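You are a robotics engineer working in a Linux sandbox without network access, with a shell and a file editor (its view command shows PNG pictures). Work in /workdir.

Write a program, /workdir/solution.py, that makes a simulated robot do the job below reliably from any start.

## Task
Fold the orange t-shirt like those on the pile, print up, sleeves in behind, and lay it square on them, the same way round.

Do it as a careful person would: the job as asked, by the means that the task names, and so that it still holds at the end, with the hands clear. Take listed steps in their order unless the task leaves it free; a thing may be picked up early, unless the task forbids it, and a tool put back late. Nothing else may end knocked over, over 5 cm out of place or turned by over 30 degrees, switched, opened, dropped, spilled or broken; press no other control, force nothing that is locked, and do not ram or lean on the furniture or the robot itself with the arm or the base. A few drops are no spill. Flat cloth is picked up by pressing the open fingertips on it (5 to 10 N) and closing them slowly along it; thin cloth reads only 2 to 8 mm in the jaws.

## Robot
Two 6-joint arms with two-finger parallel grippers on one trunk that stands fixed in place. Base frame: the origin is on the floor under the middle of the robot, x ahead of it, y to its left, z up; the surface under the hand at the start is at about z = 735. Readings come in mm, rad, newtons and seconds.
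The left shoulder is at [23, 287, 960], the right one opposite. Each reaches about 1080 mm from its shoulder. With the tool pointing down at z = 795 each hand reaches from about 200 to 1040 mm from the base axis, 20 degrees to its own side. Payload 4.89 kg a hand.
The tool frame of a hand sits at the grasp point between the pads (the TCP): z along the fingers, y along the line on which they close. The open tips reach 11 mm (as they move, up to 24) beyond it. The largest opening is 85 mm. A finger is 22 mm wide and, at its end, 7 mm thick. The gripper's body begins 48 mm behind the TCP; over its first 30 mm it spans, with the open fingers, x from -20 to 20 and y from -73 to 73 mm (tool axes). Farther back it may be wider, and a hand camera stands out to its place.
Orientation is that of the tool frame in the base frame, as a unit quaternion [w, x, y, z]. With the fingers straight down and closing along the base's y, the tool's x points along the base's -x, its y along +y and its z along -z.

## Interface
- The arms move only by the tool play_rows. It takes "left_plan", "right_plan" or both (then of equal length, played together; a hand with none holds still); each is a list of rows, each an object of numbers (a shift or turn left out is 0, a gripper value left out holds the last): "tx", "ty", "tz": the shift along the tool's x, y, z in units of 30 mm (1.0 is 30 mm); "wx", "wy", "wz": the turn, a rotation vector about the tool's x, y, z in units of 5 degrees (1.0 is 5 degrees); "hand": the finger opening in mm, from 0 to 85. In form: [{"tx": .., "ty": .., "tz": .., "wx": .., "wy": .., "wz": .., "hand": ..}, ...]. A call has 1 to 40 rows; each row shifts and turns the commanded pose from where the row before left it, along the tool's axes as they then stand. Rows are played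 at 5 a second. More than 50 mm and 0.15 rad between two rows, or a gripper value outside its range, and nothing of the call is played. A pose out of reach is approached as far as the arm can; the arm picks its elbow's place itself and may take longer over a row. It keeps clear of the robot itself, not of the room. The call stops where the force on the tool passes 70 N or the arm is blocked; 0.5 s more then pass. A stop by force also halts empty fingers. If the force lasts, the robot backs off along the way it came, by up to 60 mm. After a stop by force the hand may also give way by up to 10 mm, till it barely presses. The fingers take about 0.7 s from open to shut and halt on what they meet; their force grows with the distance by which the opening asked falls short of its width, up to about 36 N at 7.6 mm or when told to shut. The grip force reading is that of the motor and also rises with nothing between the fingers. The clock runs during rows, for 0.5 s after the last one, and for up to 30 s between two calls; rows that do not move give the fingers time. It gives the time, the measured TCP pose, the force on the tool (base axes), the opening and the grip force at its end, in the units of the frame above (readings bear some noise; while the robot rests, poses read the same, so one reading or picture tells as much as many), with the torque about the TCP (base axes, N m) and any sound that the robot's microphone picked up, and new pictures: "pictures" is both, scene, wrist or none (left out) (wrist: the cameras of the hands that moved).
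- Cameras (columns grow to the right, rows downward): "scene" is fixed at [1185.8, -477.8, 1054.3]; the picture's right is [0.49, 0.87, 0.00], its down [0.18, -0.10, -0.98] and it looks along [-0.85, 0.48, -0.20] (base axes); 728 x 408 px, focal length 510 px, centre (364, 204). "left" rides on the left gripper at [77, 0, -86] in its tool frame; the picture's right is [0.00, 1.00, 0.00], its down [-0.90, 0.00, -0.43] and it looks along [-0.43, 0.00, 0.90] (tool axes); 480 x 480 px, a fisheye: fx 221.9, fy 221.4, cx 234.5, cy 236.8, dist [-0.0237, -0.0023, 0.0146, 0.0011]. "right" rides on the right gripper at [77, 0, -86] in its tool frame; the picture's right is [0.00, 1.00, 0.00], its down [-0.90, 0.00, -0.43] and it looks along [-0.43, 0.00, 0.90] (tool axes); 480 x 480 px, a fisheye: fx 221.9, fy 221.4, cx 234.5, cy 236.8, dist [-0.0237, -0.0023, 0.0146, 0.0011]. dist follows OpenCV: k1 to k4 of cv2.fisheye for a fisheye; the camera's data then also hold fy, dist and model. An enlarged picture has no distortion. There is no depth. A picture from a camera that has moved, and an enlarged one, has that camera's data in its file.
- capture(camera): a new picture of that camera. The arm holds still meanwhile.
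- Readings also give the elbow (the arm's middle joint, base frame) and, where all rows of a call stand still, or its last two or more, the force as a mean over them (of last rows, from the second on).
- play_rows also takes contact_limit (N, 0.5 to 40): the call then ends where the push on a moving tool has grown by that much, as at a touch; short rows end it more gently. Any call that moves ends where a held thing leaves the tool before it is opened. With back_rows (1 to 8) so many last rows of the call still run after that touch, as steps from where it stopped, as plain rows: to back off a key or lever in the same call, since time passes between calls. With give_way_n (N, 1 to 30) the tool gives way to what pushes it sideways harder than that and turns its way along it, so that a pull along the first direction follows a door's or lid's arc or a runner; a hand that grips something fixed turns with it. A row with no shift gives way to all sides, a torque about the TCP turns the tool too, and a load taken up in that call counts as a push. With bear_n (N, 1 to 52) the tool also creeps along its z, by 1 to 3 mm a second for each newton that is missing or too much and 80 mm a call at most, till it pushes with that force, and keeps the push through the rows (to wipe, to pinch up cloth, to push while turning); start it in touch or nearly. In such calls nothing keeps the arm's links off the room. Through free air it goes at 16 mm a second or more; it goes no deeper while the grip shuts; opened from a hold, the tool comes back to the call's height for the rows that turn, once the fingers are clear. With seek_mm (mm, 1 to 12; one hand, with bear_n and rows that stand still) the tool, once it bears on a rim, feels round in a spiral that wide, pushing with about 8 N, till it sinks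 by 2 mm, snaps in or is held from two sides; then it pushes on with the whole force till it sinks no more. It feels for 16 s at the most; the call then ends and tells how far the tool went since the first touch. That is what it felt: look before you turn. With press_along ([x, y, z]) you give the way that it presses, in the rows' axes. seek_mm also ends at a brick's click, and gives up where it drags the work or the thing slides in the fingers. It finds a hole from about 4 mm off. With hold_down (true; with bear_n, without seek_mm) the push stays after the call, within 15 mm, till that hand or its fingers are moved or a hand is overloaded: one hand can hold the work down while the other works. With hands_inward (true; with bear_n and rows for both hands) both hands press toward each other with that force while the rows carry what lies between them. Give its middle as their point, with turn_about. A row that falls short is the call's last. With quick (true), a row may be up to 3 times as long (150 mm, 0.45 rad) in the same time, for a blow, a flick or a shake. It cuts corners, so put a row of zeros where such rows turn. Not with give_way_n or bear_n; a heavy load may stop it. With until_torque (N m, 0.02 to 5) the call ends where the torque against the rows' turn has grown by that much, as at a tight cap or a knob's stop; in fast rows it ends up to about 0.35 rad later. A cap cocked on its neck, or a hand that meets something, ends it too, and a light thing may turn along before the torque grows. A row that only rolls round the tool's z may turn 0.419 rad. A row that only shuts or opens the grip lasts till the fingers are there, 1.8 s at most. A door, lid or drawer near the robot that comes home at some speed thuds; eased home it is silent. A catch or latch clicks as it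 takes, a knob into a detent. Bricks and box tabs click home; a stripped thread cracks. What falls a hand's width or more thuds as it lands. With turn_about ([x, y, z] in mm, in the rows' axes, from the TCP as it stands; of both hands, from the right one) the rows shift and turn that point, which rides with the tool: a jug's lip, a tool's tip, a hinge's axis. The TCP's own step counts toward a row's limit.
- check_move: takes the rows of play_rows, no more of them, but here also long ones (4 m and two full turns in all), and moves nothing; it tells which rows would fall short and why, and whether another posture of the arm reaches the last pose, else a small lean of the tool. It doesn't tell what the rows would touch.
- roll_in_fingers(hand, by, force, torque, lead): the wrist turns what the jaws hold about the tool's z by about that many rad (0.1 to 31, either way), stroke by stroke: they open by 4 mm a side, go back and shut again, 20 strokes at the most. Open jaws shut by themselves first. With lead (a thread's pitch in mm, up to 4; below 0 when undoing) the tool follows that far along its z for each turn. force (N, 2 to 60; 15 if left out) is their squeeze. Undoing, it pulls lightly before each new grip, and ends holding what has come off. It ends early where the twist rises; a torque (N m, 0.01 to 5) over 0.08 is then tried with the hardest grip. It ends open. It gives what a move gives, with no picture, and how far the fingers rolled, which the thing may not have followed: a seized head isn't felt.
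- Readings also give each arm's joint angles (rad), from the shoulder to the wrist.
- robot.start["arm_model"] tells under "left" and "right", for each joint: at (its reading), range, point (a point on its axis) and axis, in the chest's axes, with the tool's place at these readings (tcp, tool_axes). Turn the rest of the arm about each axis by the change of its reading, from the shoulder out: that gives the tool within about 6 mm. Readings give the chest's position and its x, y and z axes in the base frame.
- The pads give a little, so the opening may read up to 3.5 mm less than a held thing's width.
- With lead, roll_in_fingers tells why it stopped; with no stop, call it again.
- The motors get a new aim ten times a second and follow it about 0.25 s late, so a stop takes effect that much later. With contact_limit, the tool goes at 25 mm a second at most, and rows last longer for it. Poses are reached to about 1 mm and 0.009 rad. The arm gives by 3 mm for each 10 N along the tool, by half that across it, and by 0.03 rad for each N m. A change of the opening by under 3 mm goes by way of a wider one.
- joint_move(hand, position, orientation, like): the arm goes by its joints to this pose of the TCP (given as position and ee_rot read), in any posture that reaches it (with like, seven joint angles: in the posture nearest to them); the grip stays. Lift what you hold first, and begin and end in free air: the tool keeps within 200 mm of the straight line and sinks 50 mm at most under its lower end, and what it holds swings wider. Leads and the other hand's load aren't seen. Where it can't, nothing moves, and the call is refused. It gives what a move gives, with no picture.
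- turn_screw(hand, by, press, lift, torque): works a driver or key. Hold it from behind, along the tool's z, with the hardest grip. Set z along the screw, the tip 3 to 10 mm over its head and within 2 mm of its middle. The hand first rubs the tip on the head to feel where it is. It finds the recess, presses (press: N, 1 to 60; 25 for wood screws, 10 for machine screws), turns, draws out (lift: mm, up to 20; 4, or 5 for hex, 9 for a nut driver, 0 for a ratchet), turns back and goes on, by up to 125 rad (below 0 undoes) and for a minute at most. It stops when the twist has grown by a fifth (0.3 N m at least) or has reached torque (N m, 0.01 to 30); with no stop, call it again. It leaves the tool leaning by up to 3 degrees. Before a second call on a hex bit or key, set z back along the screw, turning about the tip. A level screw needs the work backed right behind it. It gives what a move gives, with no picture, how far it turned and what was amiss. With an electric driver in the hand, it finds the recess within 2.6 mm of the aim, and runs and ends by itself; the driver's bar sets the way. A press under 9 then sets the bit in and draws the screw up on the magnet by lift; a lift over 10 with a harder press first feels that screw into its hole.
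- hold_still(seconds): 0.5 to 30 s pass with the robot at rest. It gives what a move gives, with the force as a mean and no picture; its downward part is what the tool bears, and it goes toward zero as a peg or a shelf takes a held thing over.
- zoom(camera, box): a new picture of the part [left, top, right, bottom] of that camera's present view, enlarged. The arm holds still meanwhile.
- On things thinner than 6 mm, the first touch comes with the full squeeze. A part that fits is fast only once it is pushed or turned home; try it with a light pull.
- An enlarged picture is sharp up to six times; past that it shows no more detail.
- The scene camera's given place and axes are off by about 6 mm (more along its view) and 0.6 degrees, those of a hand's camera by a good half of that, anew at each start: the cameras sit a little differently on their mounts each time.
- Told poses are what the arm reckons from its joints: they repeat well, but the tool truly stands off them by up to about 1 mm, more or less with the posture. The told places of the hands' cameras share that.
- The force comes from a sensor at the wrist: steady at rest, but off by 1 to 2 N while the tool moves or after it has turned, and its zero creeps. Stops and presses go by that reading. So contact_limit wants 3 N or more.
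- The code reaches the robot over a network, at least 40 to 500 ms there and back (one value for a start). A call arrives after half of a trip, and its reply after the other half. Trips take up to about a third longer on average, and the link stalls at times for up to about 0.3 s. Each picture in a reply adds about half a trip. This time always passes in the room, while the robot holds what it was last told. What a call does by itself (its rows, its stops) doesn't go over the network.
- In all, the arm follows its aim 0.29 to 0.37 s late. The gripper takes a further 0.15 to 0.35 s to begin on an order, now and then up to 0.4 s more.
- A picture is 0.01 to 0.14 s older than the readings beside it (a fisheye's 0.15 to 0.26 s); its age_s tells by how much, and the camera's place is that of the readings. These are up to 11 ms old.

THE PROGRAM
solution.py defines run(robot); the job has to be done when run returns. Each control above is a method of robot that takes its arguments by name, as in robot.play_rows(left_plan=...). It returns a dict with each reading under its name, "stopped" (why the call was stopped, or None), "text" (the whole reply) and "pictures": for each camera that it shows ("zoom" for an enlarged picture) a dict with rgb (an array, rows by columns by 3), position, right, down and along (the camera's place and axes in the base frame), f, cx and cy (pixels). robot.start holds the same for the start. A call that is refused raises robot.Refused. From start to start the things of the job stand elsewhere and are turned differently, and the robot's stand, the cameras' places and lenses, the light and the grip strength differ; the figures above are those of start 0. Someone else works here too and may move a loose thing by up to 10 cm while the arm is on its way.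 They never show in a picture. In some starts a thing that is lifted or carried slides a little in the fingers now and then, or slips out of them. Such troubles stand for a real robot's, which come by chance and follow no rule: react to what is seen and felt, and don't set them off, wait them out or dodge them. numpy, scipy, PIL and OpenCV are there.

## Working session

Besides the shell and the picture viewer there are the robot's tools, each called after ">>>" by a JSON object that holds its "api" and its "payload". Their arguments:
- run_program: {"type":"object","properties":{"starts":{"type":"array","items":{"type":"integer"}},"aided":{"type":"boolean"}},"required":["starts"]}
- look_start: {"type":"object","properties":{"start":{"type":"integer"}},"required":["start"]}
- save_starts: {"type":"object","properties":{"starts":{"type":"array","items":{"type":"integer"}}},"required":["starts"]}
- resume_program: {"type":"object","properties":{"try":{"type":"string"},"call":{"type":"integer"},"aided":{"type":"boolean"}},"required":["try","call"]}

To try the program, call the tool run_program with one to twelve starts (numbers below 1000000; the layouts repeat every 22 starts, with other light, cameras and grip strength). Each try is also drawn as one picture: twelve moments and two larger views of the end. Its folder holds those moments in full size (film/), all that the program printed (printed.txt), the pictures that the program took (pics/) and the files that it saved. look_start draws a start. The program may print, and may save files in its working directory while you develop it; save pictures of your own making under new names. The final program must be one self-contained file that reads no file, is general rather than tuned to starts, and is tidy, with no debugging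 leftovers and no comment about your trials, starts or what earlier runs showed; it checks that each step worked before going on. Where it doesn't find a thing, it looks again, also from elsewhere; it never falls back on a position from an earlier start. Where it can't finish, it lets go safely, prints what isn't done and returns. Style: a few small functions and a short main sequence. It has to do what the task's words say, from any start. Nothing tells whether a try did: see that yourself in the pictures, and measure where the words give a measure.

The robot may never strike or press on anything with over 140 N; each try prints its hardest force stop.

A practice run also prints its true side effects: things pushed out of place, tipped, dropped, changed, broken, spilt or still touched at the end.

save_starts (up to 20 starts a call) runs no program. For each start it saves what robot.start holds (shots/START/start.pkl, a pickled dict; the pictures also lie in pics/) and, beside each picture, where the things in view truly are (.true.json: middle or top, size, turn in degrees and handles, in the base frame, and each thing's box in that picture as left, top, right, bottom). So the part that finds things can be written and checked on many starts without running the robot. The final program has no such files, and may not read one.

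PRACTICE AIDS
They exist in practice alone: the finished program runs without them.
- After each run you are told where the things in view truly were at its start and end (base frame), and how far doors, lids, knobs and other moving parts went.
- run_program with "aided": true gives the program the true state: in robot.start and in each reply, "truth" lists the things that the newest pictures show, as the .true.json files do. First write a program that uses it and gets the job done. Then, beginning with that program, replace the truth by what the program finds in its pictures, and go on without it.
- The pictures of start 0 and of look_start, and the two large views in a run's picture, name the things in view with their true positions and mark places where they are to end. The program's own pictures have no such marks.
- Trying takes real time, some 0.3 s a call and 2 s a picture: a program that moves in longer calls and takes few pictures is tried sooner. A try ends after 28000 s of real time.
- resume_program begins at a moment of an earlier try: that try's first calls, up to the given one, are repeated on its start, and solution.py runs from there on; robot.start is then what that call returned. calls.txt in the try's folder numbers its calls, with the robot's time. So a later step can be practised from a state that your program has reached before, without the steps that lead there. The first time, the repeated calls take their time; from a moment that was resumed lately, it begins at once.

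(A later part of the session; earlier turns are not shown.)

```bash
cd /workdir && cat src/a_base.py src/b_arms.py
```

```text
"""Fold the crumpled t-shirt like those on the pile and lay it square on them.

Lengths are in mm and angles in rad, in the base frame.
"""
from collections import namedtuple
from itertools import accumulate, islice, permutations, product

import cv2
import numpy as np
from scipy import ndimage, optimize
from scipy.spatial.transform import Rotation, Slerp

TABLE = 735.0
UP = np.array([0.0, 0.0, 1.0])
DEG = np.pi / 180


class Setback(Exception):
    """A step did not work out; the shirt has to be spread out anew."""


class Miss(Setback):
    """Something was not found or not caught; the step can be tried again."""


# ---------------------------------------------------------------- geometry

def norm(v):
    return np.linalg.norm(v, axis=-1)


def unit(v):
    return v / (norm(v)[..., None] + 1e-9)


def dot(a, b):
    return (a * b).sum(-1)


def wrap(angle):
    return (angle + np.pi) % (2 * np.pi) - np.pi


def heading(v):
    return np.arctan2(v[..., 1], v[..., 0])


def toward(angle):
    return np.stack([np.cos(angle), np.sin(angle)], -1)


def at(xy, z):
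    """Points of the plane, put at the height z."""
    xy = np.asarray(xy, float)
    return np.stack(np.broadcast_arrays(xy[..., 0], xy[..., 1], z), -1)


def turn(vector):
    vector = np.asarray(vector, float)
    return Rotation.from_rotvec(vector.reshape(-1, 3)).as_matrix().reshape(vector.shape + (3,))


def placed(points, pose):
    """Points of a flat thing's own frame on the table; pose is (x, y, heading)."""
    points = np.asarray(points, float)
    return pose[:2] + points[..., :1] * toward(pose[2]) + points[..., 1:] * toward(pose[2] + np.pi / 2)


def relative(points, pose):
    return (points - pose[:2]) @ np.column_stack([toward(pose[2]), toward(pose[2] + np.pi / 2)])


# ---------------------------------------------------------------- arm model

HANDS = ("left", "right")
MIRROR = {"left": np.array([1.0, -1.0, 1.0]), "right": np.ones(3)}
SHOULDER = np.array([60.0, -420.0, 960.0])
UPPER_ARM, FOREARM, WRIST_SIDE, WRIST_OUT, TOOL = 425.0, 392.0, 134.0, 100.0, 242.0
FINGERTIP = 24.0
JOINT_LOW = np.array([-1.5, -1.2, 0.27, -0.9, 0.45, -2.9])
JOINT_HIGH = np.array([1.7, 1.9, 2.62, 4.6, 2.7, 2.9])
CAMERA = np.array([77.0, 0.0, -86.0])
PARKED = np.array([-0.7, -0.25, 1.6, 1.35, np.pi / 2, 0.0])
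HAND_BALLS = np.array([[0, 0, -285], [0, 0, -242], [0, 0, -190], [0, 0, -140], [0, 0, -95],
                       [0, 36, -50], [0, -36, -50], [84, 0, -98]])
BALL_RADII = np.array([65, 65, 70, 58, 58, 58, 48, 48, 48, 52, 52, 52, 55, 52, 45, 48, 48, 32, 32, 28])


def joints_for(hand, tcp, axes):
    """Joint angles that put the tool at these poses; the elbow comes out straight where it can't."""
    z, x = axes[..., 2] * MIRROR[hand], axes[..., 0] * MIRROR[hand]
    wrist = tcp * MIRROR[hand] - TOOL * z - SHOULDER
    q0 = heading(wrist) - np.arcsin(np.minimum(1, WRIST_SIDE / norm(wrist[..., :2])))
    ahead, side = at(toward(q0), 0), at(toward(q0 + np.pi / 2), 0)
    link = unit(np.cross(z, side))
    wrist = wrist - WRIST_OUT * link
    out, high = dot(wrist, ahead), wrist[..., 2]
    q2 = np.arccos(np.clip((out**2 + high**2 - UPPER_ARM**2 - FOREARM**2) / (2 * UPPER_ARM * FOREARM), -1, 1))
    q1 = np.arctan2(out, high) - np.arctan2(FOREARM * np.sin(q2), UPPER_ARM + FOREARM * np.cos(q2))
    q3 = wrap(q1 + q2 + np.arctan2(link[..., 2], dot(link, ahead)) - 1.8) + 1.8
    q4 = np.arccos(np.clip(dot(z, side), -1, 1))
    q5 = np.arctan2(dot(np.cross(x, link), z), -dot(link, x))
    return np.stack([q0, q1, q2, q3, q4, q5], -1)


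def in_range(q, leeway=0):
    return ((q > JOINT_LOW - leeway) & (q < JOINT_HIGH + leeway)).all(-1)


def homeward(hand, xy):
    return (SHOULDER * MIRROR[hand])[:2] - xy


def arm_at(hand, q):
    """For joint angles q: the TCP, the tool's axes, and the middles of balls that cover the arm."""
    q0, q1, q2, q3, q4, q5 = np.moveaxis(q, -1, 0)[..., None]
    ahead = at(toward(q0[..., 0]), 0)
    side = np.cross(UP, ahead)
    elbow = SHOULDER + UPPER_ARM * (np.sin(q1) * ahead + np.cos(q1) * UP)
    fore = FOREARM * (np.sin(q1 + q2) * ahead + np.cos(q1 + q2) * UP)
    link = np.cos(q3 - q1 - q2) * ahead + np.sin(q3 - q1 - q2) * UP
    z = np.cos(q4) * side + np.sin(q4) * np.cross(side, link)
    x = -np.cos(q5) * link - np.sin(q5) * np.cross(z, link)
    wrist = elbow + fore + WRIST_SIDE * side
    arm = [elbow + 40 * side, elbow + 150 * side, *np.linspace(SHOULDER, elbow, 5)[:4] + 138 * side,
           *np.linspace(elbow, elbow + fore, 5)[1:], wrist - 30 * link, wrist + 30 * link]
    tcp, x, z = (v * MIRROR[hand] for v in (wrist + WRIST_OUT * link + TOOL * z, x, z))
    axes = np.stack([x, np.cross(z, x), z], -1)
    on_hand = tcp[..., None, :] + HAND_BALLS @ np.swapaxes(axes, -1, -2)
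    return tcp, axes, np.concatenate([np.stack(arm, -2) * MIRROR[hand], on_hand], -2)


def raised(hand, q, height):
    """The joint angles at which the hand, lifted as straight up as can be, is so high over the table."""
    tcp, axes, balls = arm_at(hand, q)
    rise = max(0, TABLE + height - min(tcp[2], balls[-len(HAND_BALLS):, 2].min() - 50))
    options = joints_for(hand, tcp + at(np.outer(np.arange(0, 250, 10), unit(homeward(hand, tcp[:2]))), rise), axes)
    return np.clip(options[(options[:, 2] > JOINT_LOW[2]).argmax()], JOINT_LOW, JOINT_HIGH)


def route(hand, start, goal, height):
    """Joint angles, a row apart, that take a hand up to the height, over and down."""
    corners = [start, raised(hand, start, height), raised(hand, goal, height), goal]
    angles = [start]
    for leg in zip(corners, corners[1:]):
        tcps, axes, _ = arm_at(hand, np.linspace(*leg, 11))
        rows = max(norm(np.diff(tcps, axis=0)).max() / 4.5, norm(np.diff(axes, axis=0)).max() / 0.0115)
        angles += list(np.linspace(*leg, int(rows + 0.99) + 1)[1:])
    return np.array(angles)


def gap_between(balls, others):
    squares = dot(balls, balls)[..., None] + dot(others, others)[..., None, :] - 2 * balls @ np.swapaxes(others, -1, -2)
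    return (np.sqrt(abs(squares)) - BALL_RADII - BALL_RADII[:, None]).min((-1, -2))


# ---------------------------------------------------------------- moving

def rows_along(start, tcps, axes, counts):
    """Rows that lead from the pose start through the given poses, so many for each."""
    rows = []
    here, facing = start
    for goal, goal_axes, count in zip(tcps, axes, counts):
        spin = Rotation.from_matrix(facing.T @ goal_axes).as_rotvec() / count
        for _ in range(count):
            step = np.r_[facing.T @ (goal - here) / count / 30, spin / (5 * DEG)]
            rows.append(dict(zip(("tx", "ty", "tz", "wx", "wy", "wz"), step.tolist())))
            facing = facing @ turn(spin)
        here = goal
    return rows


class Arms:
    """The robot's two arms, their newest readings and the room in which they move."""

    def __init__(self, robot):
        self.robot = robot
        self.state = robot.start
        self.room = None
        self.misses = 0

    def pose(self, hand):
        axes = Rotation.from_quat(np.roll(self.state[hand + "_ee_rot"], -1)).as_matrix()
        return np.array(self.state[hand + "_position"]), axes

    def joints(self, hand):
        return np.delete(self.state[hand + "_joint angles"], 2)

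    def push(self, hand):
        return self.state[hand + "_ft_force"][2]

    def holds(self, hand):
        return 0.3 < self.state[hand + "_width"] < 25

    def picture(self, hand):
        return self.robot.capture(camera=hand)["pictures"][hand]

    def play(self, rows, **options):
        """Play rows for one hand or both; tell whether they ran to their end."""
        for first in range(0, max(map(len, rows.values())), 40):
            plans = {hand + "_plan": plan[first:first + 40] for hand, plan in rows.items()}
            self.state = self.robot.play_rows(**plans, **options)
            if self.state["stopped"] or "out of reach" in self.state["text"]:
                return False
        return True

    def move(self, paths, speed=240, opening=None, **options):
        """Lead each hand through its (TCPs, axes), in step with the other; set the opening in the last second."""
        counts = 1
        for hand, (tcps, axes) in paths.items():
            here, facing = self.pose(hand)
            spins = Rotation.from_matrix(np.swapaxes([facing, *axes[:-1]], 1, 2) @ axes).magnitude()
            shifts = norm(np.diff([here, *tcps], axis=0))
            counts = np.maximum(counts, np.ceil(np.maximum(shifts * 5 / speed, spins / 0.147)).astype(int))
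        rows = {hand: rows_along(self.pose(hand), *path, counts) for hand, path in paths.items()}
        if opening is not None:
            for plan in rows.values():
                plan[-5:][0]["hand"] = opening
        return self.play(rows, **options)

    def shift(self, shifts, **options):
        """Move each hand by its vector without turning it."""
        return self.move({hand: ([self.pose(hand)[0] + by], [self.pose(hand)[1]]) for hand, by in shifts.items()},
                         **options)

    def routes(self, goals):
        """Paths on which the empty hands get to these joint angles, clear of each other and the room."""
        def risk(gaps):
            return (np.clip(5 - gaps / 10, 0, None)**4).sum()

        routes, options = [], []
        for hand in HANDS:
            poses = [arm_at(hand, route(hand, self.joints(hand), goals.get(hand, PARKED), height))
                     for height in ((120, 220, 330) if self.room else (330,))]
            routes.append([(risk(self.room.clearance(pose[2])) if self.room else 0, *pose) for pose in poses])
        for pair, head_start in product(product(*routes), (0, 4, -4, 10, -10, 20, -20, 40, -40)):
            waits = max(head_start, 0), max(-head_start, 0)
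            rows = np.arange(max(wait + len(one[1]) for wait, one in zip(waits, pair)))
            left, right = ([part[np.clip(rows - wait, 0, len(part) - 1)] for part in one[1:]]
                           for wait, one in zip(waits, pair))
            options.append((len(rows) + sum(map(first, pair)) + risk(gap_between(left[2], right[2])),
                            {"left": left[:2], "right": right[:2]}))
        return min(options, key=first)[1]

    def edge_apart(self):
        """Take each hand a step to where its arm has more room."""
        steps = np.array(list(product((-40, 0, 40), (-40, 0, 40), (0, 40))))
        for hand, other in permutations(HANDS):
            here, axes = self.pose(hand)
            q = joints_for(hand, here + steps, axes)
            balls = arm_at(hand, q)[2]
            gaps = gap_between(balls, arm_at(other, self.joints(other))[2])
            if self.room:
                gaps = np.minimum(gaps, 4 * self.room.clearance(balls))
            self.shift({hand: steps[(gaps + 100 * in_range(q)).argmax()]})

    def travel(self, goals):
        """Take the open hands to these joint angles; an arm without a goal is parked."""
        for _ in range(5):
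            if self.move(self.routes(goals), opening=85):
                return
            self.edge_apart()
        raise Setback("an arm was stopped on its way")

    def set_fingers(self, hands, opening):
        return self.play({hand: [{"hand": opening}] for hand in hands})
```

```bash
cd /workdir && cat src/c_vision.py src/d_room.py
```

```text
# ---------------------------------------------------------------- seeing

CELL = 2.5
CORNER = np.array([150.0, -850.0])
GROUND = CORNER + CELL * np.moveaxis(np.mgrid[:460, :820], 0, -1)


def colours_at(picture, points):
    """The colours that a hand camera shows at a grid of points; black where it can't see."""
    x, y, z = ((points - picture["position"]) @ np.array(picture[axis]) for axis in ("right", "down", "along"))
    radius = np.hypot(x, y) + 1e-9
    angle = np.arctan2(radius, z)
    bent = angle * np.polyval([*picture["dist"][::-1], 1], angle**2) / radius
    u, v = picture["f"] * bent * x, picture["fy"] * bent * y
    seen = (angle < 1.05) & ((v < 22) | ((abs(u) < 50) & (v < 110)))
    colours = cv2.remap(cv2.GaussianBlur(picture["rgb"], (0, 0), 0.7), np.float32(u + picture["cx"]),
                        np.float32(v + picture["cy"]), cv2.INTER_LINEAR)
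    return np.moveaxis(np.float32(colours) * seen[..., None], -1, 0)


def is_orange(colours):
    r, g, b = colours + 3
    return (r > 25) & (g < 0.76 * r) & (b < 0.64 * r) & (g - b < 0.56 * (r - b)) & (g - b > 0.1 * (r - b))


def is_table(colours):
    r, g, b = colours
    return (g > 20) & (g > 1.1 * r + 2) & (g > b)


def value_at(grid, xy, cell=CELL):
    """A map of the table, read at these points."""
    index = np.moveaxis((np.asarray(xy) - CORNER) / cell, -1, 0)
    return ndimage.map_coordinates(grid, index.reshape(2, -1), order=1, mode="nearest").reshape(index.shape[1:])


def depth_in(mask):
    """How far each cell lies inside the mask; below zero outside."""
    inside, outside = (cv2.distanceTransform(np.uint8(m), cv2.DIST_L2, 0) for m in (mask, ~mask))
    return np.where(mask, inside - 0.5, 0.5 - outside) * CELL


def largest(mask):
    labels, count = ndimage.label(mask)
    return labels == 1 + np.bincount(labels.ravel())[1:].argmax() if count else mask


def trace(corners, step=12):
    """Points along the line through these corners."""
    corners = np.asarray(corners, float)
    lengths = np.r_[0, np.cumsum(norm(np.diff(corners, axis=0)))]
    marks = np.linspace(0, lengths[-1], int(lengths[-1] / step) + 2)
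    return np.column_stack([np.interp(marks, lengths, column) for column in corners.T])


def rectangle(size):
    return trace(np.array([[1, 1], [1, -1], [-1, -1], [-1, 1], [1, 1]]) * size / 2)


def refine(outline, depth, pose):
    """The pose near the given one at which the outline lies best on the border of a depth map."""
    return optimize.least_squares(lambda p: value_at(depth, placed(outline, p)), pose,
                                  loss="cauchy", f_scale=5, x_scale=[1, 1, 0.005]).x


def locate(outline, depth):
    """The best pose for an outline whose origin lies in the cloth, and its mean misfit."""
    def misfit(points):
        return np.minimum(abs(value_at(depth, points)), 20).mean(-1)

    spots = GROUND[::4, ::4][depth[::4, ::4] >= min(30, depth[::4, ::4].max())]
    angles = np.arange(0, 360, 6) * DEG
    scores = np.array([misfit(spots[:, None] + placed(outline, np.r_[0, 0, angle])) for angle in angles])
    poses = [refine(outline, depth, np.r_[spots[scores[i].argmin()], angles[i]]) for i in scores.min(1).argsort()[:6]]
    best = min(poses, key=lambda pose: misfit(placed(outline, pose)))
    return best, misfit(placed(outline, best))


def cloth_in(picture, height):
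    """Maps of the cloth and of the print on it, for cloth that lies so high over the table."""
    colours = colours_at(picture, at(GROUND, TABLE + height))
    orange = is_orange(colours)
    cloth = ndimage.binary_opening(ndimage.binary_fill_holes(orange) & ~is_table(colours), iterations=2)
    whiteness = (colours[2] + 3) / (colours[0] + 3)
    plain = np.median(whiteness[orange]) if orange.any() else 0
    return cloth, ndimage.binary_erosion(cloth, iterations=5) & (whiteness > plain + 0.4 * (1 - plain))


def shows_neckline(picture, collar, height):
    """Whether the round seam of the front neckline lies about this pose, which is midway between its ends."""
    arcs = np.multiply.outer([51, 56, 61], toward(np.linspace(125, 235, 21) * DEG)).reshape(-1, 2)
    points = placed(np.mgrid[-20:21:2, -22:23:2].reshape(2, -1).T[:, None] + arcs, collar)
    inner, seam, outer = np.split(np.log(colours_at(picture, at(points, TABLE + height)).sum(0) + 1), 3, axis=1)
    return np.percentile(np.minimum(inner, outer) - seam, 30, axis=1).max() > 0.011


# ---------------------------------------------------------------- the table and what stands on it

FOLDED = np.array([226.0, 200.0])
PILE_HEIGHT = 41.0
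VOXEL = 10.0


def find_pile(cloth, ink):
    """The pose of the pile, heading for its collars, and how badly its outline fits."""
    depth = depth_in(cloth)
    pose, _ = locate(rectangle(FOLDED), depth)
    marks = relative(GROUND[ink], pose)
    marks = marks[norm(marks) < 100]
    if len(marks) < 100:
        return pose, np.inf
    pose[2] += np.round(heading(-marks.mean(0)) / (np.pi / 2)) * np.pi / 2
    pose = refine(rectangle(FOLDED), depth, pose)
    return pose, np.median(abs(value_at(depth, placed(rectangle(FOLDED), pose))))


class Room:
    """Where the table is free, and how far everything is from the other things on it."""

    def __init__(self, pictures):
        views = [colours_at(picture, at(GROUND, TABLE)) for picture in pictures]
        seen = sum(view.any(0) for view in views)
        bare = sum(map(is_table, views)) >= np.clip(seen / 2, 1, 2)
        bare = largest(ndimage.binary_opening(bare, iterations=2))
        hull = cv2.convexHull(np.int32(np.argwhere(bare)[:, ::-1]))
        self.table = depth_in(cv2.fillConvexPoly(np.zeros(bare.shape, np.uint8), hull, 1) > 0)
        orange = ndimage.binary_fill_holes(sum(map(is_orange, views)) > seen / 2)
        labels, count = ndimage.label(depth_in(orange) > 30)
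        areas = np.bincount(labels.ravel()) * CELL**2
        self.cloth = depth_in((labels > 0) & (areas[labels] > 9000)) > -30
        things = ndimage.binary_opening(~bare & (self.table > 25) & (depth_in(self.cloth) < -45))
        self.free = np.minimum(self.table, -depth_in(things))
        self.heights = self.heights_of(depth_in(things)[::4, ::4] > -15, pictures)
        self.space = self.space_over(self.heights)
        self.pile = self.off_pile = self.open = self.places = self.handed = None

    @staticmethod
    def heights_of(things, pictures):
        """A thing ends where the table shows behind it."""
        levels = np.arange(40, 330, VOXEL)
        points = at(GROUND[::4, ::4][things][:, None], TABLE + levels)
        empty = np.any([is_table(colours_at(picture, points)) for picture in pictures], 0)
        heights = np.zeros(things.shape)
        heights[things] = np.where(empty, levels, levels[-1]).min(1)
        return ndimage.maximum_filter(heights, 3) * things

    @staticmethod
    def space_over(heights):
        return ndimage.distance_transform_edt(np.arange(0, 560, VOXEL) > heights[..., None]) * VOXEL

    def set_pile(self, pose):
        if self.pile is None or norm((pose - self.pile)[:2]) > 15:
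            self.places = None
        self.pile = pose
        self.off_pile = (abs(relative(GROUND, pose)) - FOLDED / 2 - 12).max(-1)
        self.open = np.minimum(self.free, self.off_pile)
        self.space = self.space_over(np.maximum(self.heights, PILE_HEIGHT * (self.off_pile[::4, ::4] < 0)))

    def beside_pile(self, picture, points):
        """Which points of the table a picture shows clear of the pile."""
        eye = picture["position"]
        over = points + (eye[:2] - points) * PILE_HEIGHT / (eye[2] - TABLE)
        return np.minimum(value_at(self.off_pile, points), value_at(self.off_pile, over)) > 3

    def clearance(self, balls):
        """How far an arm stays from the table and the things on it."""
        index = np.rint((balls - [*CORNER, TABLE]) / VOXEL).astype(int)
        index = np.clip(index, 0, np.array(self.space.shape) - 1)
        return (self.space[tuple(np.moveaxis(index, -1, 0))] - BALL_RADII).min(-1)
```

```bash
cd /workdir && cat src/e_plan.py src/f_act.py
```

```text
# ---------------------------------------------------------------- planning how the hands go

# A way is a hand's stops, from the pinch to where it lets go.
# A stop is the place of the shut fingertips (x, y, height), the heading of the held edge's outward normal,
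# the hand's lean toward that side, and the play that heading and lean are allowed.
Path = namedtuple("Path", "way cost tcps axes balls")

# One way or two that are gone together, what speaks against them, and the pose at which they leave the shirt.
Option = namedtuple("Option", "cost ways outcome")

# How far from the edge the fingers shut, how wide they open for it, and how thick the cloth lies there.
Grip = namedtuple("Grip", "bite opening thickness")
THIN, THICK = Grip(27, 36, 4), Grip(27, 44, 12)

SIDE, TILT, SLANT, SWIVEL = np.array(list(product(
    (1, -1), *(DEG * np.r_[0, steps, -np.array(steps)] for steps in
               ([15, 28, 40, 52, 68, 85], [15, 30, 50, 75], [14, 30, 60]))))).T
TILTED = turn(-(SIDE * TILT)[:, None] * [1, 0, 0]) @ turn(SIDE[:, None] * np.pi / 2 * UP) @ np.diag([1, -1, -1])
SLANTED = turn(SLANT[:, None] * [0, 1, 0]) @ TILTED
SWIVELLED = turn(SWIVEL[:, None] * UP)


def crowding(gap, least, ample):
    return np.where(gap < least, np.inf, np.clip((ample - gap) / (ample - least), 0, 1)**2)


def postures(room, hand, stop, pinching, other_arm=None):
    """The ways to hold a hand at a stop: their numbers, costs, joint angles, TCPs, axes and balls."""
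    yaw, lean, play = stop[3:]
    cost = 0.6 * (SLANT**2 + SWIVEL**2) / play**2 + (1.5 if pinching else 0.02) * TILT**2
    fine = np.hypot(SLANT, SWIVEL) <= play
    picks = np.flatnonzero(fine & (SLANT == 0) & (abs(TILT) < 1) if pinching else fine)
    axes = turn(yaw * UP) @ SWIVELLED[picks] @ turn([0, lean, 0]) @ SLANTED[picks]
    tcps = stop[:3] + TABLE * UP - FINGERTIP * axes[..., 2]
    q = joints_for(hand, tcps, axes)
    fine = in_range(q) & (not pinching or in_range(joints_for(hand, tcps + at(14 * toward(yaw), 10), axes)))
    picks, q = picks[fine], q[fine]
    tcps, axes, balls = arm_at(hand, q)
    cost = cost[picks] + crowding(room.clearance(balls), 6, 30) + 0.4 * crowding(q[:, 2], 0.2, 0.7)
    if pinching and stop[2] == 0:
        cost += 3 * crowding(value_at(room.open, stop[:2] + np.outer([-5, 40], toward(yaw))).min(), -6, 30)
    if other_arm is None:
        other_arm = arm_at(HANDS[hand == "left"], PARKED)[2]
    best = cost.argsort()[:240]
    cost = cost[best] + crowding(gap_between(balls[best], other_arm), 18, 70)
    return picks[best], cost, q[best], tcps[best], axes[best], balls[best]


def path_for(room, hand, way, beside=None):
    """The easiest chain of postures for one hand along a way, beside the other hand's path; None if there is none."""
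    layers, links = [], []
    for i, stop in enumerate(way):
        picks, cost, q, *poses = postures(room, hand, stop, i == 0, beside.balls[i] if beside else None)
        if layers:
            last_picks, last_cost, last_q = layers[-1][:3]
            jumps = abs(q[:, None] - last_q)
            tilts = (TILT[picks, None] - TILT[last_picks]) / stop[5]
            steps = np.where((SIDE[picks, None] == SIDE[last_picks]) & (jumps.max(-1) < 1.2),
                             last_cost + 0.1 * (jumps**2).sum(-1) + 0.6 * tilts**2, np.inf)
            links.append(steps.argmin(1))
            cost = cost + steps.min(1)
        if not np.isfinite(cost).any():
            return None
        layers.append((picks, cost, q, *poses))
    chain = [cost.argmin()]
    for link in links[::-1]:
        chain.insert(0, link[chain[0]])
    return Path(way, cost.min(), *(np.array([layer[k][i] for layer, i in zip(layers, chain)]) for k in (3, 4, 5)))


def all_clear(room, paths):
    """Whether the arms keep off each other and the room between the stops, too."""
    arms = []
    for hand, path in paths.items():
        stops = np.arange(len(path.way))
        marks = np.linspace(0, stops[-1], 5 * len(stops))
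        axes = Slerp(stops, Rotation.from_matrix(path.axes))(marks).as_matrix()
        q = joints_for(hand, np.column_stack([np.interp(marks, stops, column) for column in path.tcps.T]), axes)
        arms.append(arm_at(hand, q)[2])
        if not in_range(q, 0.12).all() or room.clearance(arms[-1]).min() < 0:
            return False
    return len(arms) < 2 or gap_between(*arms).min() > 14


def total(costs):
    """The sum of costs; those after an infinite one are not worked out."""
    result = 0
    for result in accumulate(costs):
        if result == np.inf:
            break
    return result


def strain(room, hands, ways, stops=(0, -1)):
    """How hard it is for the hands to get to where their ways begin and end."""
    return total(postures(room, hand, way[i], i == 0)[1].min(initial=np.inf)
                 if norm(homeward(hand, way[:, :2])).max() < 1100 else np.inf
                 for i in stops for hand, way in zip(hands, ways))


def effort(room, options, stops=(0, -1)):
    """A quick guess at the cost of the first option that the hands can manage."""
    costs = (option.cost + min(strain(room, hands, option.ways, stops) for hands in permutations(HANDS))
             for option in options)
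    return next(filter(np.isfinite, costs), np.inf)


def plans(room, options, enough=12):
    """The first few options that the hands can manage, as (cost, paths, outcome), the easiest first."""
    found = []
    for option in islice(options, 500):
        for hands in permutations(HANDS, len(option.ways)):
            if option.cost == np.inf or strain(room, hands, option.ways) == np.inf:
                continue
            for order in permutations(zip(hands, option.ways)):
                paths, path = {}, None
                for hand, way in order:
                    paths[hand] = path = path_for(room, hand, way, path) if all(paths.values()) else None
                if path and all_clear(room, paths):
                    found.append((option.cost + sum(path.cost for path in paths.values()), paths, option.outcome))
        if len(found) >= enough:
            break
    return sorted(found, key=first)


def first(items):
    return items[0]


def sites(room, left_half, jobs, margin, spacing=40):
    """Poses at which a shape lies on open table, with their costs, the most promising first.

    Each job lists the points that one hand is going to have to reach, and those for the other hand.
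    """
    footprint = np.concatenate([trace([point, point * [1, -1]], 70) for point in trace(left_half, 45)])
    spots = GROUND[::8, ::8][room.open[::8, ::8] > 0]
    poses, costs = [], []
    for angle in np.arange(0, 360, 6) * DEG:
        points = spots[:, None, None, None] + placed(jobs, np.r_[0, 0, angle])
        far = [crowding(1070 - norm(homeward(hand, points)).max(-1), 0, 300) for hand in HANDS]
        cost = (far[0] + far[1][..., ::-1]).min(-1).sum(-1)
        near = spots[cost < np.inf]
        spare = value_at(room.open, near[:, None] + placed(footprint, np.r_[0, 0, angle])).min(-1)
        costs.append(3 * crowding(spare, margin, margin + 60) + 2 * cost[cost < np.inf])
        poses.append(at(near, angle))
    poses, costs = np.concatenate(poses), np.concatenate(costs)
    while costs.min(initial=np.inf) < np.inf:
        pose = poses[costs.argmin()]
        yield costs.min(), pose
        costs[np.maximum(norm(poses[:, :2] - pose[:2]), 200 * abs(wrap(poses[:, 2] - pose[2]))) < spacing] = np.inf


# ---------------------------------------------------------------- ways for the cloth

# A hold is where the fingertips shut on the cloth (x, y) and the heading of the outward normal of the edge there.

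def within(pose, x, y=0.0, turned=0.0):
    """A pose that is given in another's frame."""
    return np.r_[placed([x, y], pose), pose[2] + turned]


def way_from(hold, stops=(), level=0):
    return np.array([[*hold[:2], level, hold[2], 0, 0.55], *stops])


def folding(hold, crease, height, lean, play, pull=0):
    """The way that turns cloth over a crease, which heads for the hold; the shirt may first be pulled that way."""
    x, y = relative(hold[:2], crease)
    skew = wrap(hold[2] - crease[2])
    stops = [[*placed([x + share * pull, y], crease), 60, hold[2], 0, play] for share in (0.2, 1) if pull]
    for share in np.linspace(0, 1, 7)[1:]:
        cos, sin = toward(share * np.pi)
        stops.append([*placed([0.9 * pull + x * cos, y], crease), 0.8 * x * sin + height * share,
                      crease[2] + skew * cos, -lean * share, play])
    return way_from(hold, stops)


def laying(holds, source, goal, flip, descent, widen=1.0, level=0):
    """The ways that hang the cloth from the holds and trail it down, so that the frame source comes to lie at goal.

    Both frames lie between the hands and head away from the cloth.
    descent lists how far before the goal and how high the hands go, with their lean and play.
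    """
    sense = -1 if flip else 1
    top = within(goal, -descent[0][0])[:2]
    rise, play = descent[0][1], descent[0][3]
    risen = source[:2] + min(0.4, 0.4 * rise / (norm(top - source[:2]) + 1)) * (top - source[:2])
    shortest = wrap(goal[2] + np.pi * flip - source[2])
    for spin in [shortest] + [shortest - 2 * np.pi * np.sign(shortest)] * int(abs(shortest) > 2.4):
        course = [(np.r_[(source[:2] + risen) / 2, source[2]], level + 0.28 * rise, 0, 0.7 * play),
                  (np.r_[risen, source[2]], 0.7 * rise, 0, play)]
        for share in np.linspace(0, 1, int(max(abs(spin) / 0.6, norm(top - risen) / 220)) + 2)[1:]:
            course.append((np.r_[risen + share * (top - risen), source[2] + share * spin], rise + 35,
                           share * descent[0][2], play))
        course += [(np.r_[within(goal, -before)[:2], source[2] + spin], *rest) for before, *rest in descent]
        yield [way_from(hold, [[*placed(relative(hold[:2], source) * widen, pose), height,
                                hold[2] + pose[2] - source[2], sense * lean, loose]
                               for pose, height, lean, loose in course], level) for hold in holds]


def trailing(drop, play):
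    """The descent that lays cloth out which hangs so far down."""
    return [(drop + 35, drop, 0, play), (drop / 2 + 15, drop / 2, 0.2, play), (22, 50, 0.4, play), (0, 15, 0.4, play)]


def span(holds):
    return norm((holds[0] - holds[1])[:2])


def between(left, right):
    """The frame midway between two holds."""
    return np.r_[(left + right)[:2] / 2, heading(left - right) - np.pi / 2]


# ---------------------------------------------------------------- looking

SURVEY = np.array([[-0.9, 0.05, 1.05, 1.1, 1.571, 0], [-0.35, 0.55, 0.6, 1.0, 1.571, 0],
                   [0.2, 0.0, 1.1, 1.1, 1.571, 0], [-0.2, -0.35, 1.4, 1.15, 1.571, 0]])


def view(arms, spot, height):
    """A picture of a spot on the table, from as nearly above it as a camera gets."""
    for back, hand in product(range(0, 900, 40), sorted(HANDS, key=lambda hand: norm(homeward(hand, spot)))):
        home = unit(homeward(hand, spot))
        x, z = unit(at(height * home, -back)), unit(at(-back * home, -height))
        axes = np.column_stack([x, np.cross(z, x), z])
        q = joints_for(hand, at(spot + back * home, TABLE + height) - axes @ CAMERA, axes)
        if in_range(q):
            arms.travel({hand: q})
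            return arms.picture(hand)
    raise Setback("no camera gets there")


def survey(arms):
    """Look over the whole table, find the pile and tell roughly where the shirt lies."""
    pictures = []
    for q in SURVEY + [0.07 * arms.misses, 0, 0, 0, 0, 0]:
        arms.travel(dict.fromkeys(HANDS, q))
        pictures += [arms.picture(hand) for hand in HANDS]
    room = arms.room = Room(pictures)
    if not room.cloth.any():
        raise Miss("no shirts are in sight")
    middle = GROUND[room.cloth].mean(0)
    cloth, ink = cloth_in(min(pictures, key=lambda picture: norm(picture["position"][:2] - middle)), 34)
    look_at_pile(arms, find_pile(cloth & (depth_in(room.cloth) > -40), ink)[0][:2])
    loose = room.cloth & (room.off_pile > 20)
    return at(GROUND[loose].mean(0) if loose.any() else middle, 0)


def look_at_pile(arms, spot):
    for height in (370, 480, 420):
        cloth, ink = cloth_in(view(arms, spot, height), 34)
        pose, misfit = find_pile(cloth & (norm(GROUND - spot) < 300), ink)
        if misfit < 6:
            return arms.room.set_pile(pose)
        if misfit < np.inf:
            spot = pose[:2]
    raise Miss("the pile is not to be made out")


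def look_at_shirt(arms, pose, height, thickness):
    """The shirt, which is expected at about this pose; None if it lies nowhere beside the pile."""
    room, spot, shirt = arms.room, pose[:2], None
    for _ in range(3):
        picture = view(arms, spot, height)
        colours = colours_at(picture, at(GROUND, TABLE + thickness))
        if is_table(colours)[room.off_pile < -30].mean() > 0.03:
            look_at_pile(arms, room.pile[:2])
        cloth, ink = cloth_in(picture, thickness)
        cloth &= room.beside_pile(picture, GROUND) & (room.free > -40)
        cloth = largest(ndimage.binary_opening(cloth, iterations=3))
        if cloth.sum() * CELL**2 < 9000:
            spot, height = (spot + GROUND[(room.open > 0) & (norm(GROUND) < 1100)].mean(0)) / 2, 580
            continue
        shirt = Shirt(pose, depth_in(cloth), (ink & cloth).sum() * CELL**2 > 400, picture)
        if colours.any(0)[ndimage.binary_dilation(cloth, iterations=2)].all():
            break
        spot, height = np.array(cv2.minEnclosingCircle(np.float32(GROUND[cloth]))[0]), height + 40
    return shirt


def check_stack(arms):
    """Make sure that the shirt lies square on the pile, with print and collar in the middle."""
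    pile = arms.room.pile
    picture = view(arms, pile[:2], 400)
    cloth, ink = cloth_in(picture, 55)
    cloth = largest(cloth & (norm(GROUND - pile[:2]) < 300))
    marks = relative(GROUND[ink & cloth], pile)
    if (abs(relative(GROUND[cloth], pile)) > FOLDED / 2 + 27).any():
        raise Setback("the shirt sticks out over the pile")
    if len(marks) * CELL**2 < 2500 or (abs(marks.mean(0) - [-24, 0]) > [22, 16]).any():
        raise Setback("the print is not in the middle")
    if not shows_neckline(picture, within(pile, 114), 62):
        raise Setback("the collar is not in the middle")


# ---------------------------------------------------------------- handling the cloth

PRESS = 7.0


def drift(room, picture, depth, spot, height):
    """How far the cloth's edge near a spot lies from where the map has it."""
    near = GROUND[norm(GROUND - spot) < 55]
    colours = colours_at(picture, at(near[None], TABLE + height))[:, 0]
    orange, table = is_orange(colours) & room.beside_pile(picture, near), is_table(colours)
    shifts = np.mgrid[-24:25:2, -24:25:2].reshape(2, -1).T
    expected = value_at(np.float32(depth > 0), near - shifts[:, None])
    misfit = (expected * table + (1 - expected) * orange).mean(1) + 0.002 * norm(shifts)
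    if misfit.min() > 0.25:
        raise Miss("the shirt is no longer where it was")
    return shifts[misfit.argmin()]


def pinch(arms, paths, shirt, grip):
    """Press the open fingertips down astride the edge and close them; the inner one keeps its place on the cloth."""
    follow = grip.opening / 2 - 4
    arms.travel({hand: joints_for(hand, path.tcps[0] + 55 * UP, path.axes[0]) for hand, path in paths.items()})
    landing, outward = {}, {}
    for hand, path in paths.items():
        stop, axes = path.way[0], path.axes[0]
        outward[hand] = at(unit(axes[:2, 1] * dot(axes[:2, 1], toward(stop[3]))), 0)
        edge = stop[:2] + grip.bite * toward(stop[3])
        off = drift(arms.room, arms.picture(hand), shirt.depth, edge, grip.thickness) if stop[2] == 0 else (0, 0)
        landing[hand] = path.tcps[0] + at(off, 11 * abs(axes[2, 0])) + follow * outward[hand]
    rest = {hand: arms.push(hand) for hand in paths}
    arms.shift({hand: landing[hand] + 22 * UP - arms.pose(hand)[0] for hand in paths}, speed=60, opening=grip.opening)
    arms.shift(dict.fromkeys(paths, (0.75 * grip.thickness - 25) * UP), contact_limit=12)
    for _ in range(12):
        pushes = {hand: arms.push(hand) - rest[hand] for hand in paths}
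        if all(abs(push - PRESS) < 3 for push in pushes.values()):
            break
        arms.shift({hand: 0.4 * (push - PRESS) * UP for hand, push in pushes.items()})
    rows = {}
    for hand in paths:
        here, axes = arms.pose(hand)
        shut = here - follow * outward[hand]
        rows[hand] = rows_along((here, axes), [shut, shut, shut + 10 * UP], [axes] * 3, [5, 3, 1])
        for row, width in zip(rows[hand], np.linspace(0.8 * grip.opening, 0, 5)):
            row["hand"] = float(width)
    arms.play(rows)
    if not all(map(arms.holds, paths)):
        raise Miss("the fingers caught no cloth")


def lead(arms, paths, speed):
    """Take the hands along their paths, going on from the next stop where an arm falls short; tell if they arrived."""
    stop = 1
    for _ in range(3):
        if arms.move({hand: (path.tcps[stop:], path.axes[stop:]) for hand, path in paths.items()}, speed=speed):
            return True
        gaps = sum(norm(path.tcps[stop:] - arms.pose(hand)[0]) for hand, path in paths.items())
        if arms.state["stopped"] or gaps.argmin() == len(gaps) - 1:
            return gaps[-1] < 40
        stop += 1 + gaps.argmin()
    return False


def perform(arms, shirt, choices, grip=THIN, speed=220):
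    """Pinch the shirt, lead it along the easiest of the plans and let go; tell where it should now lie."""
    if not choices:
        raise Setback("the hands can't get there")
    _, paths, outcome = choices[2 * arms.misses % len(choices)]
    try:
        pinch(arms, paths, shirt, grip)
        if not lead(arms, paths, speed) or not all(map(arms.holds, paths)):
            raise Setback("the shirt slipped or the hands were stopped")
    finally:
        let_go(arms, paths)
    return outcome


def let_go(arms, hands):
    """Open the fingers and draw them out of the cloth; what they still hold high up is lowered first."""
    middle = np.mean([arms.pose(hand)[0] for hand in hands], 0)
    holding = {hand: arms.pose(hand)[0] for hand in hands if arms.holds(hand) and middle[2] > TABLE + 150}
    if holding:
        arms.shift({hand: at((middle - here)[:2] * 0.4, TABLE + 130 - here[2]) for hand, here in holding.items()})
    arms.set_fingers(hands, 38)
    arms.shift({hand: 8 * UP - 45 * arms.pose(hand)[1][:, 2] for hand in hands})
```

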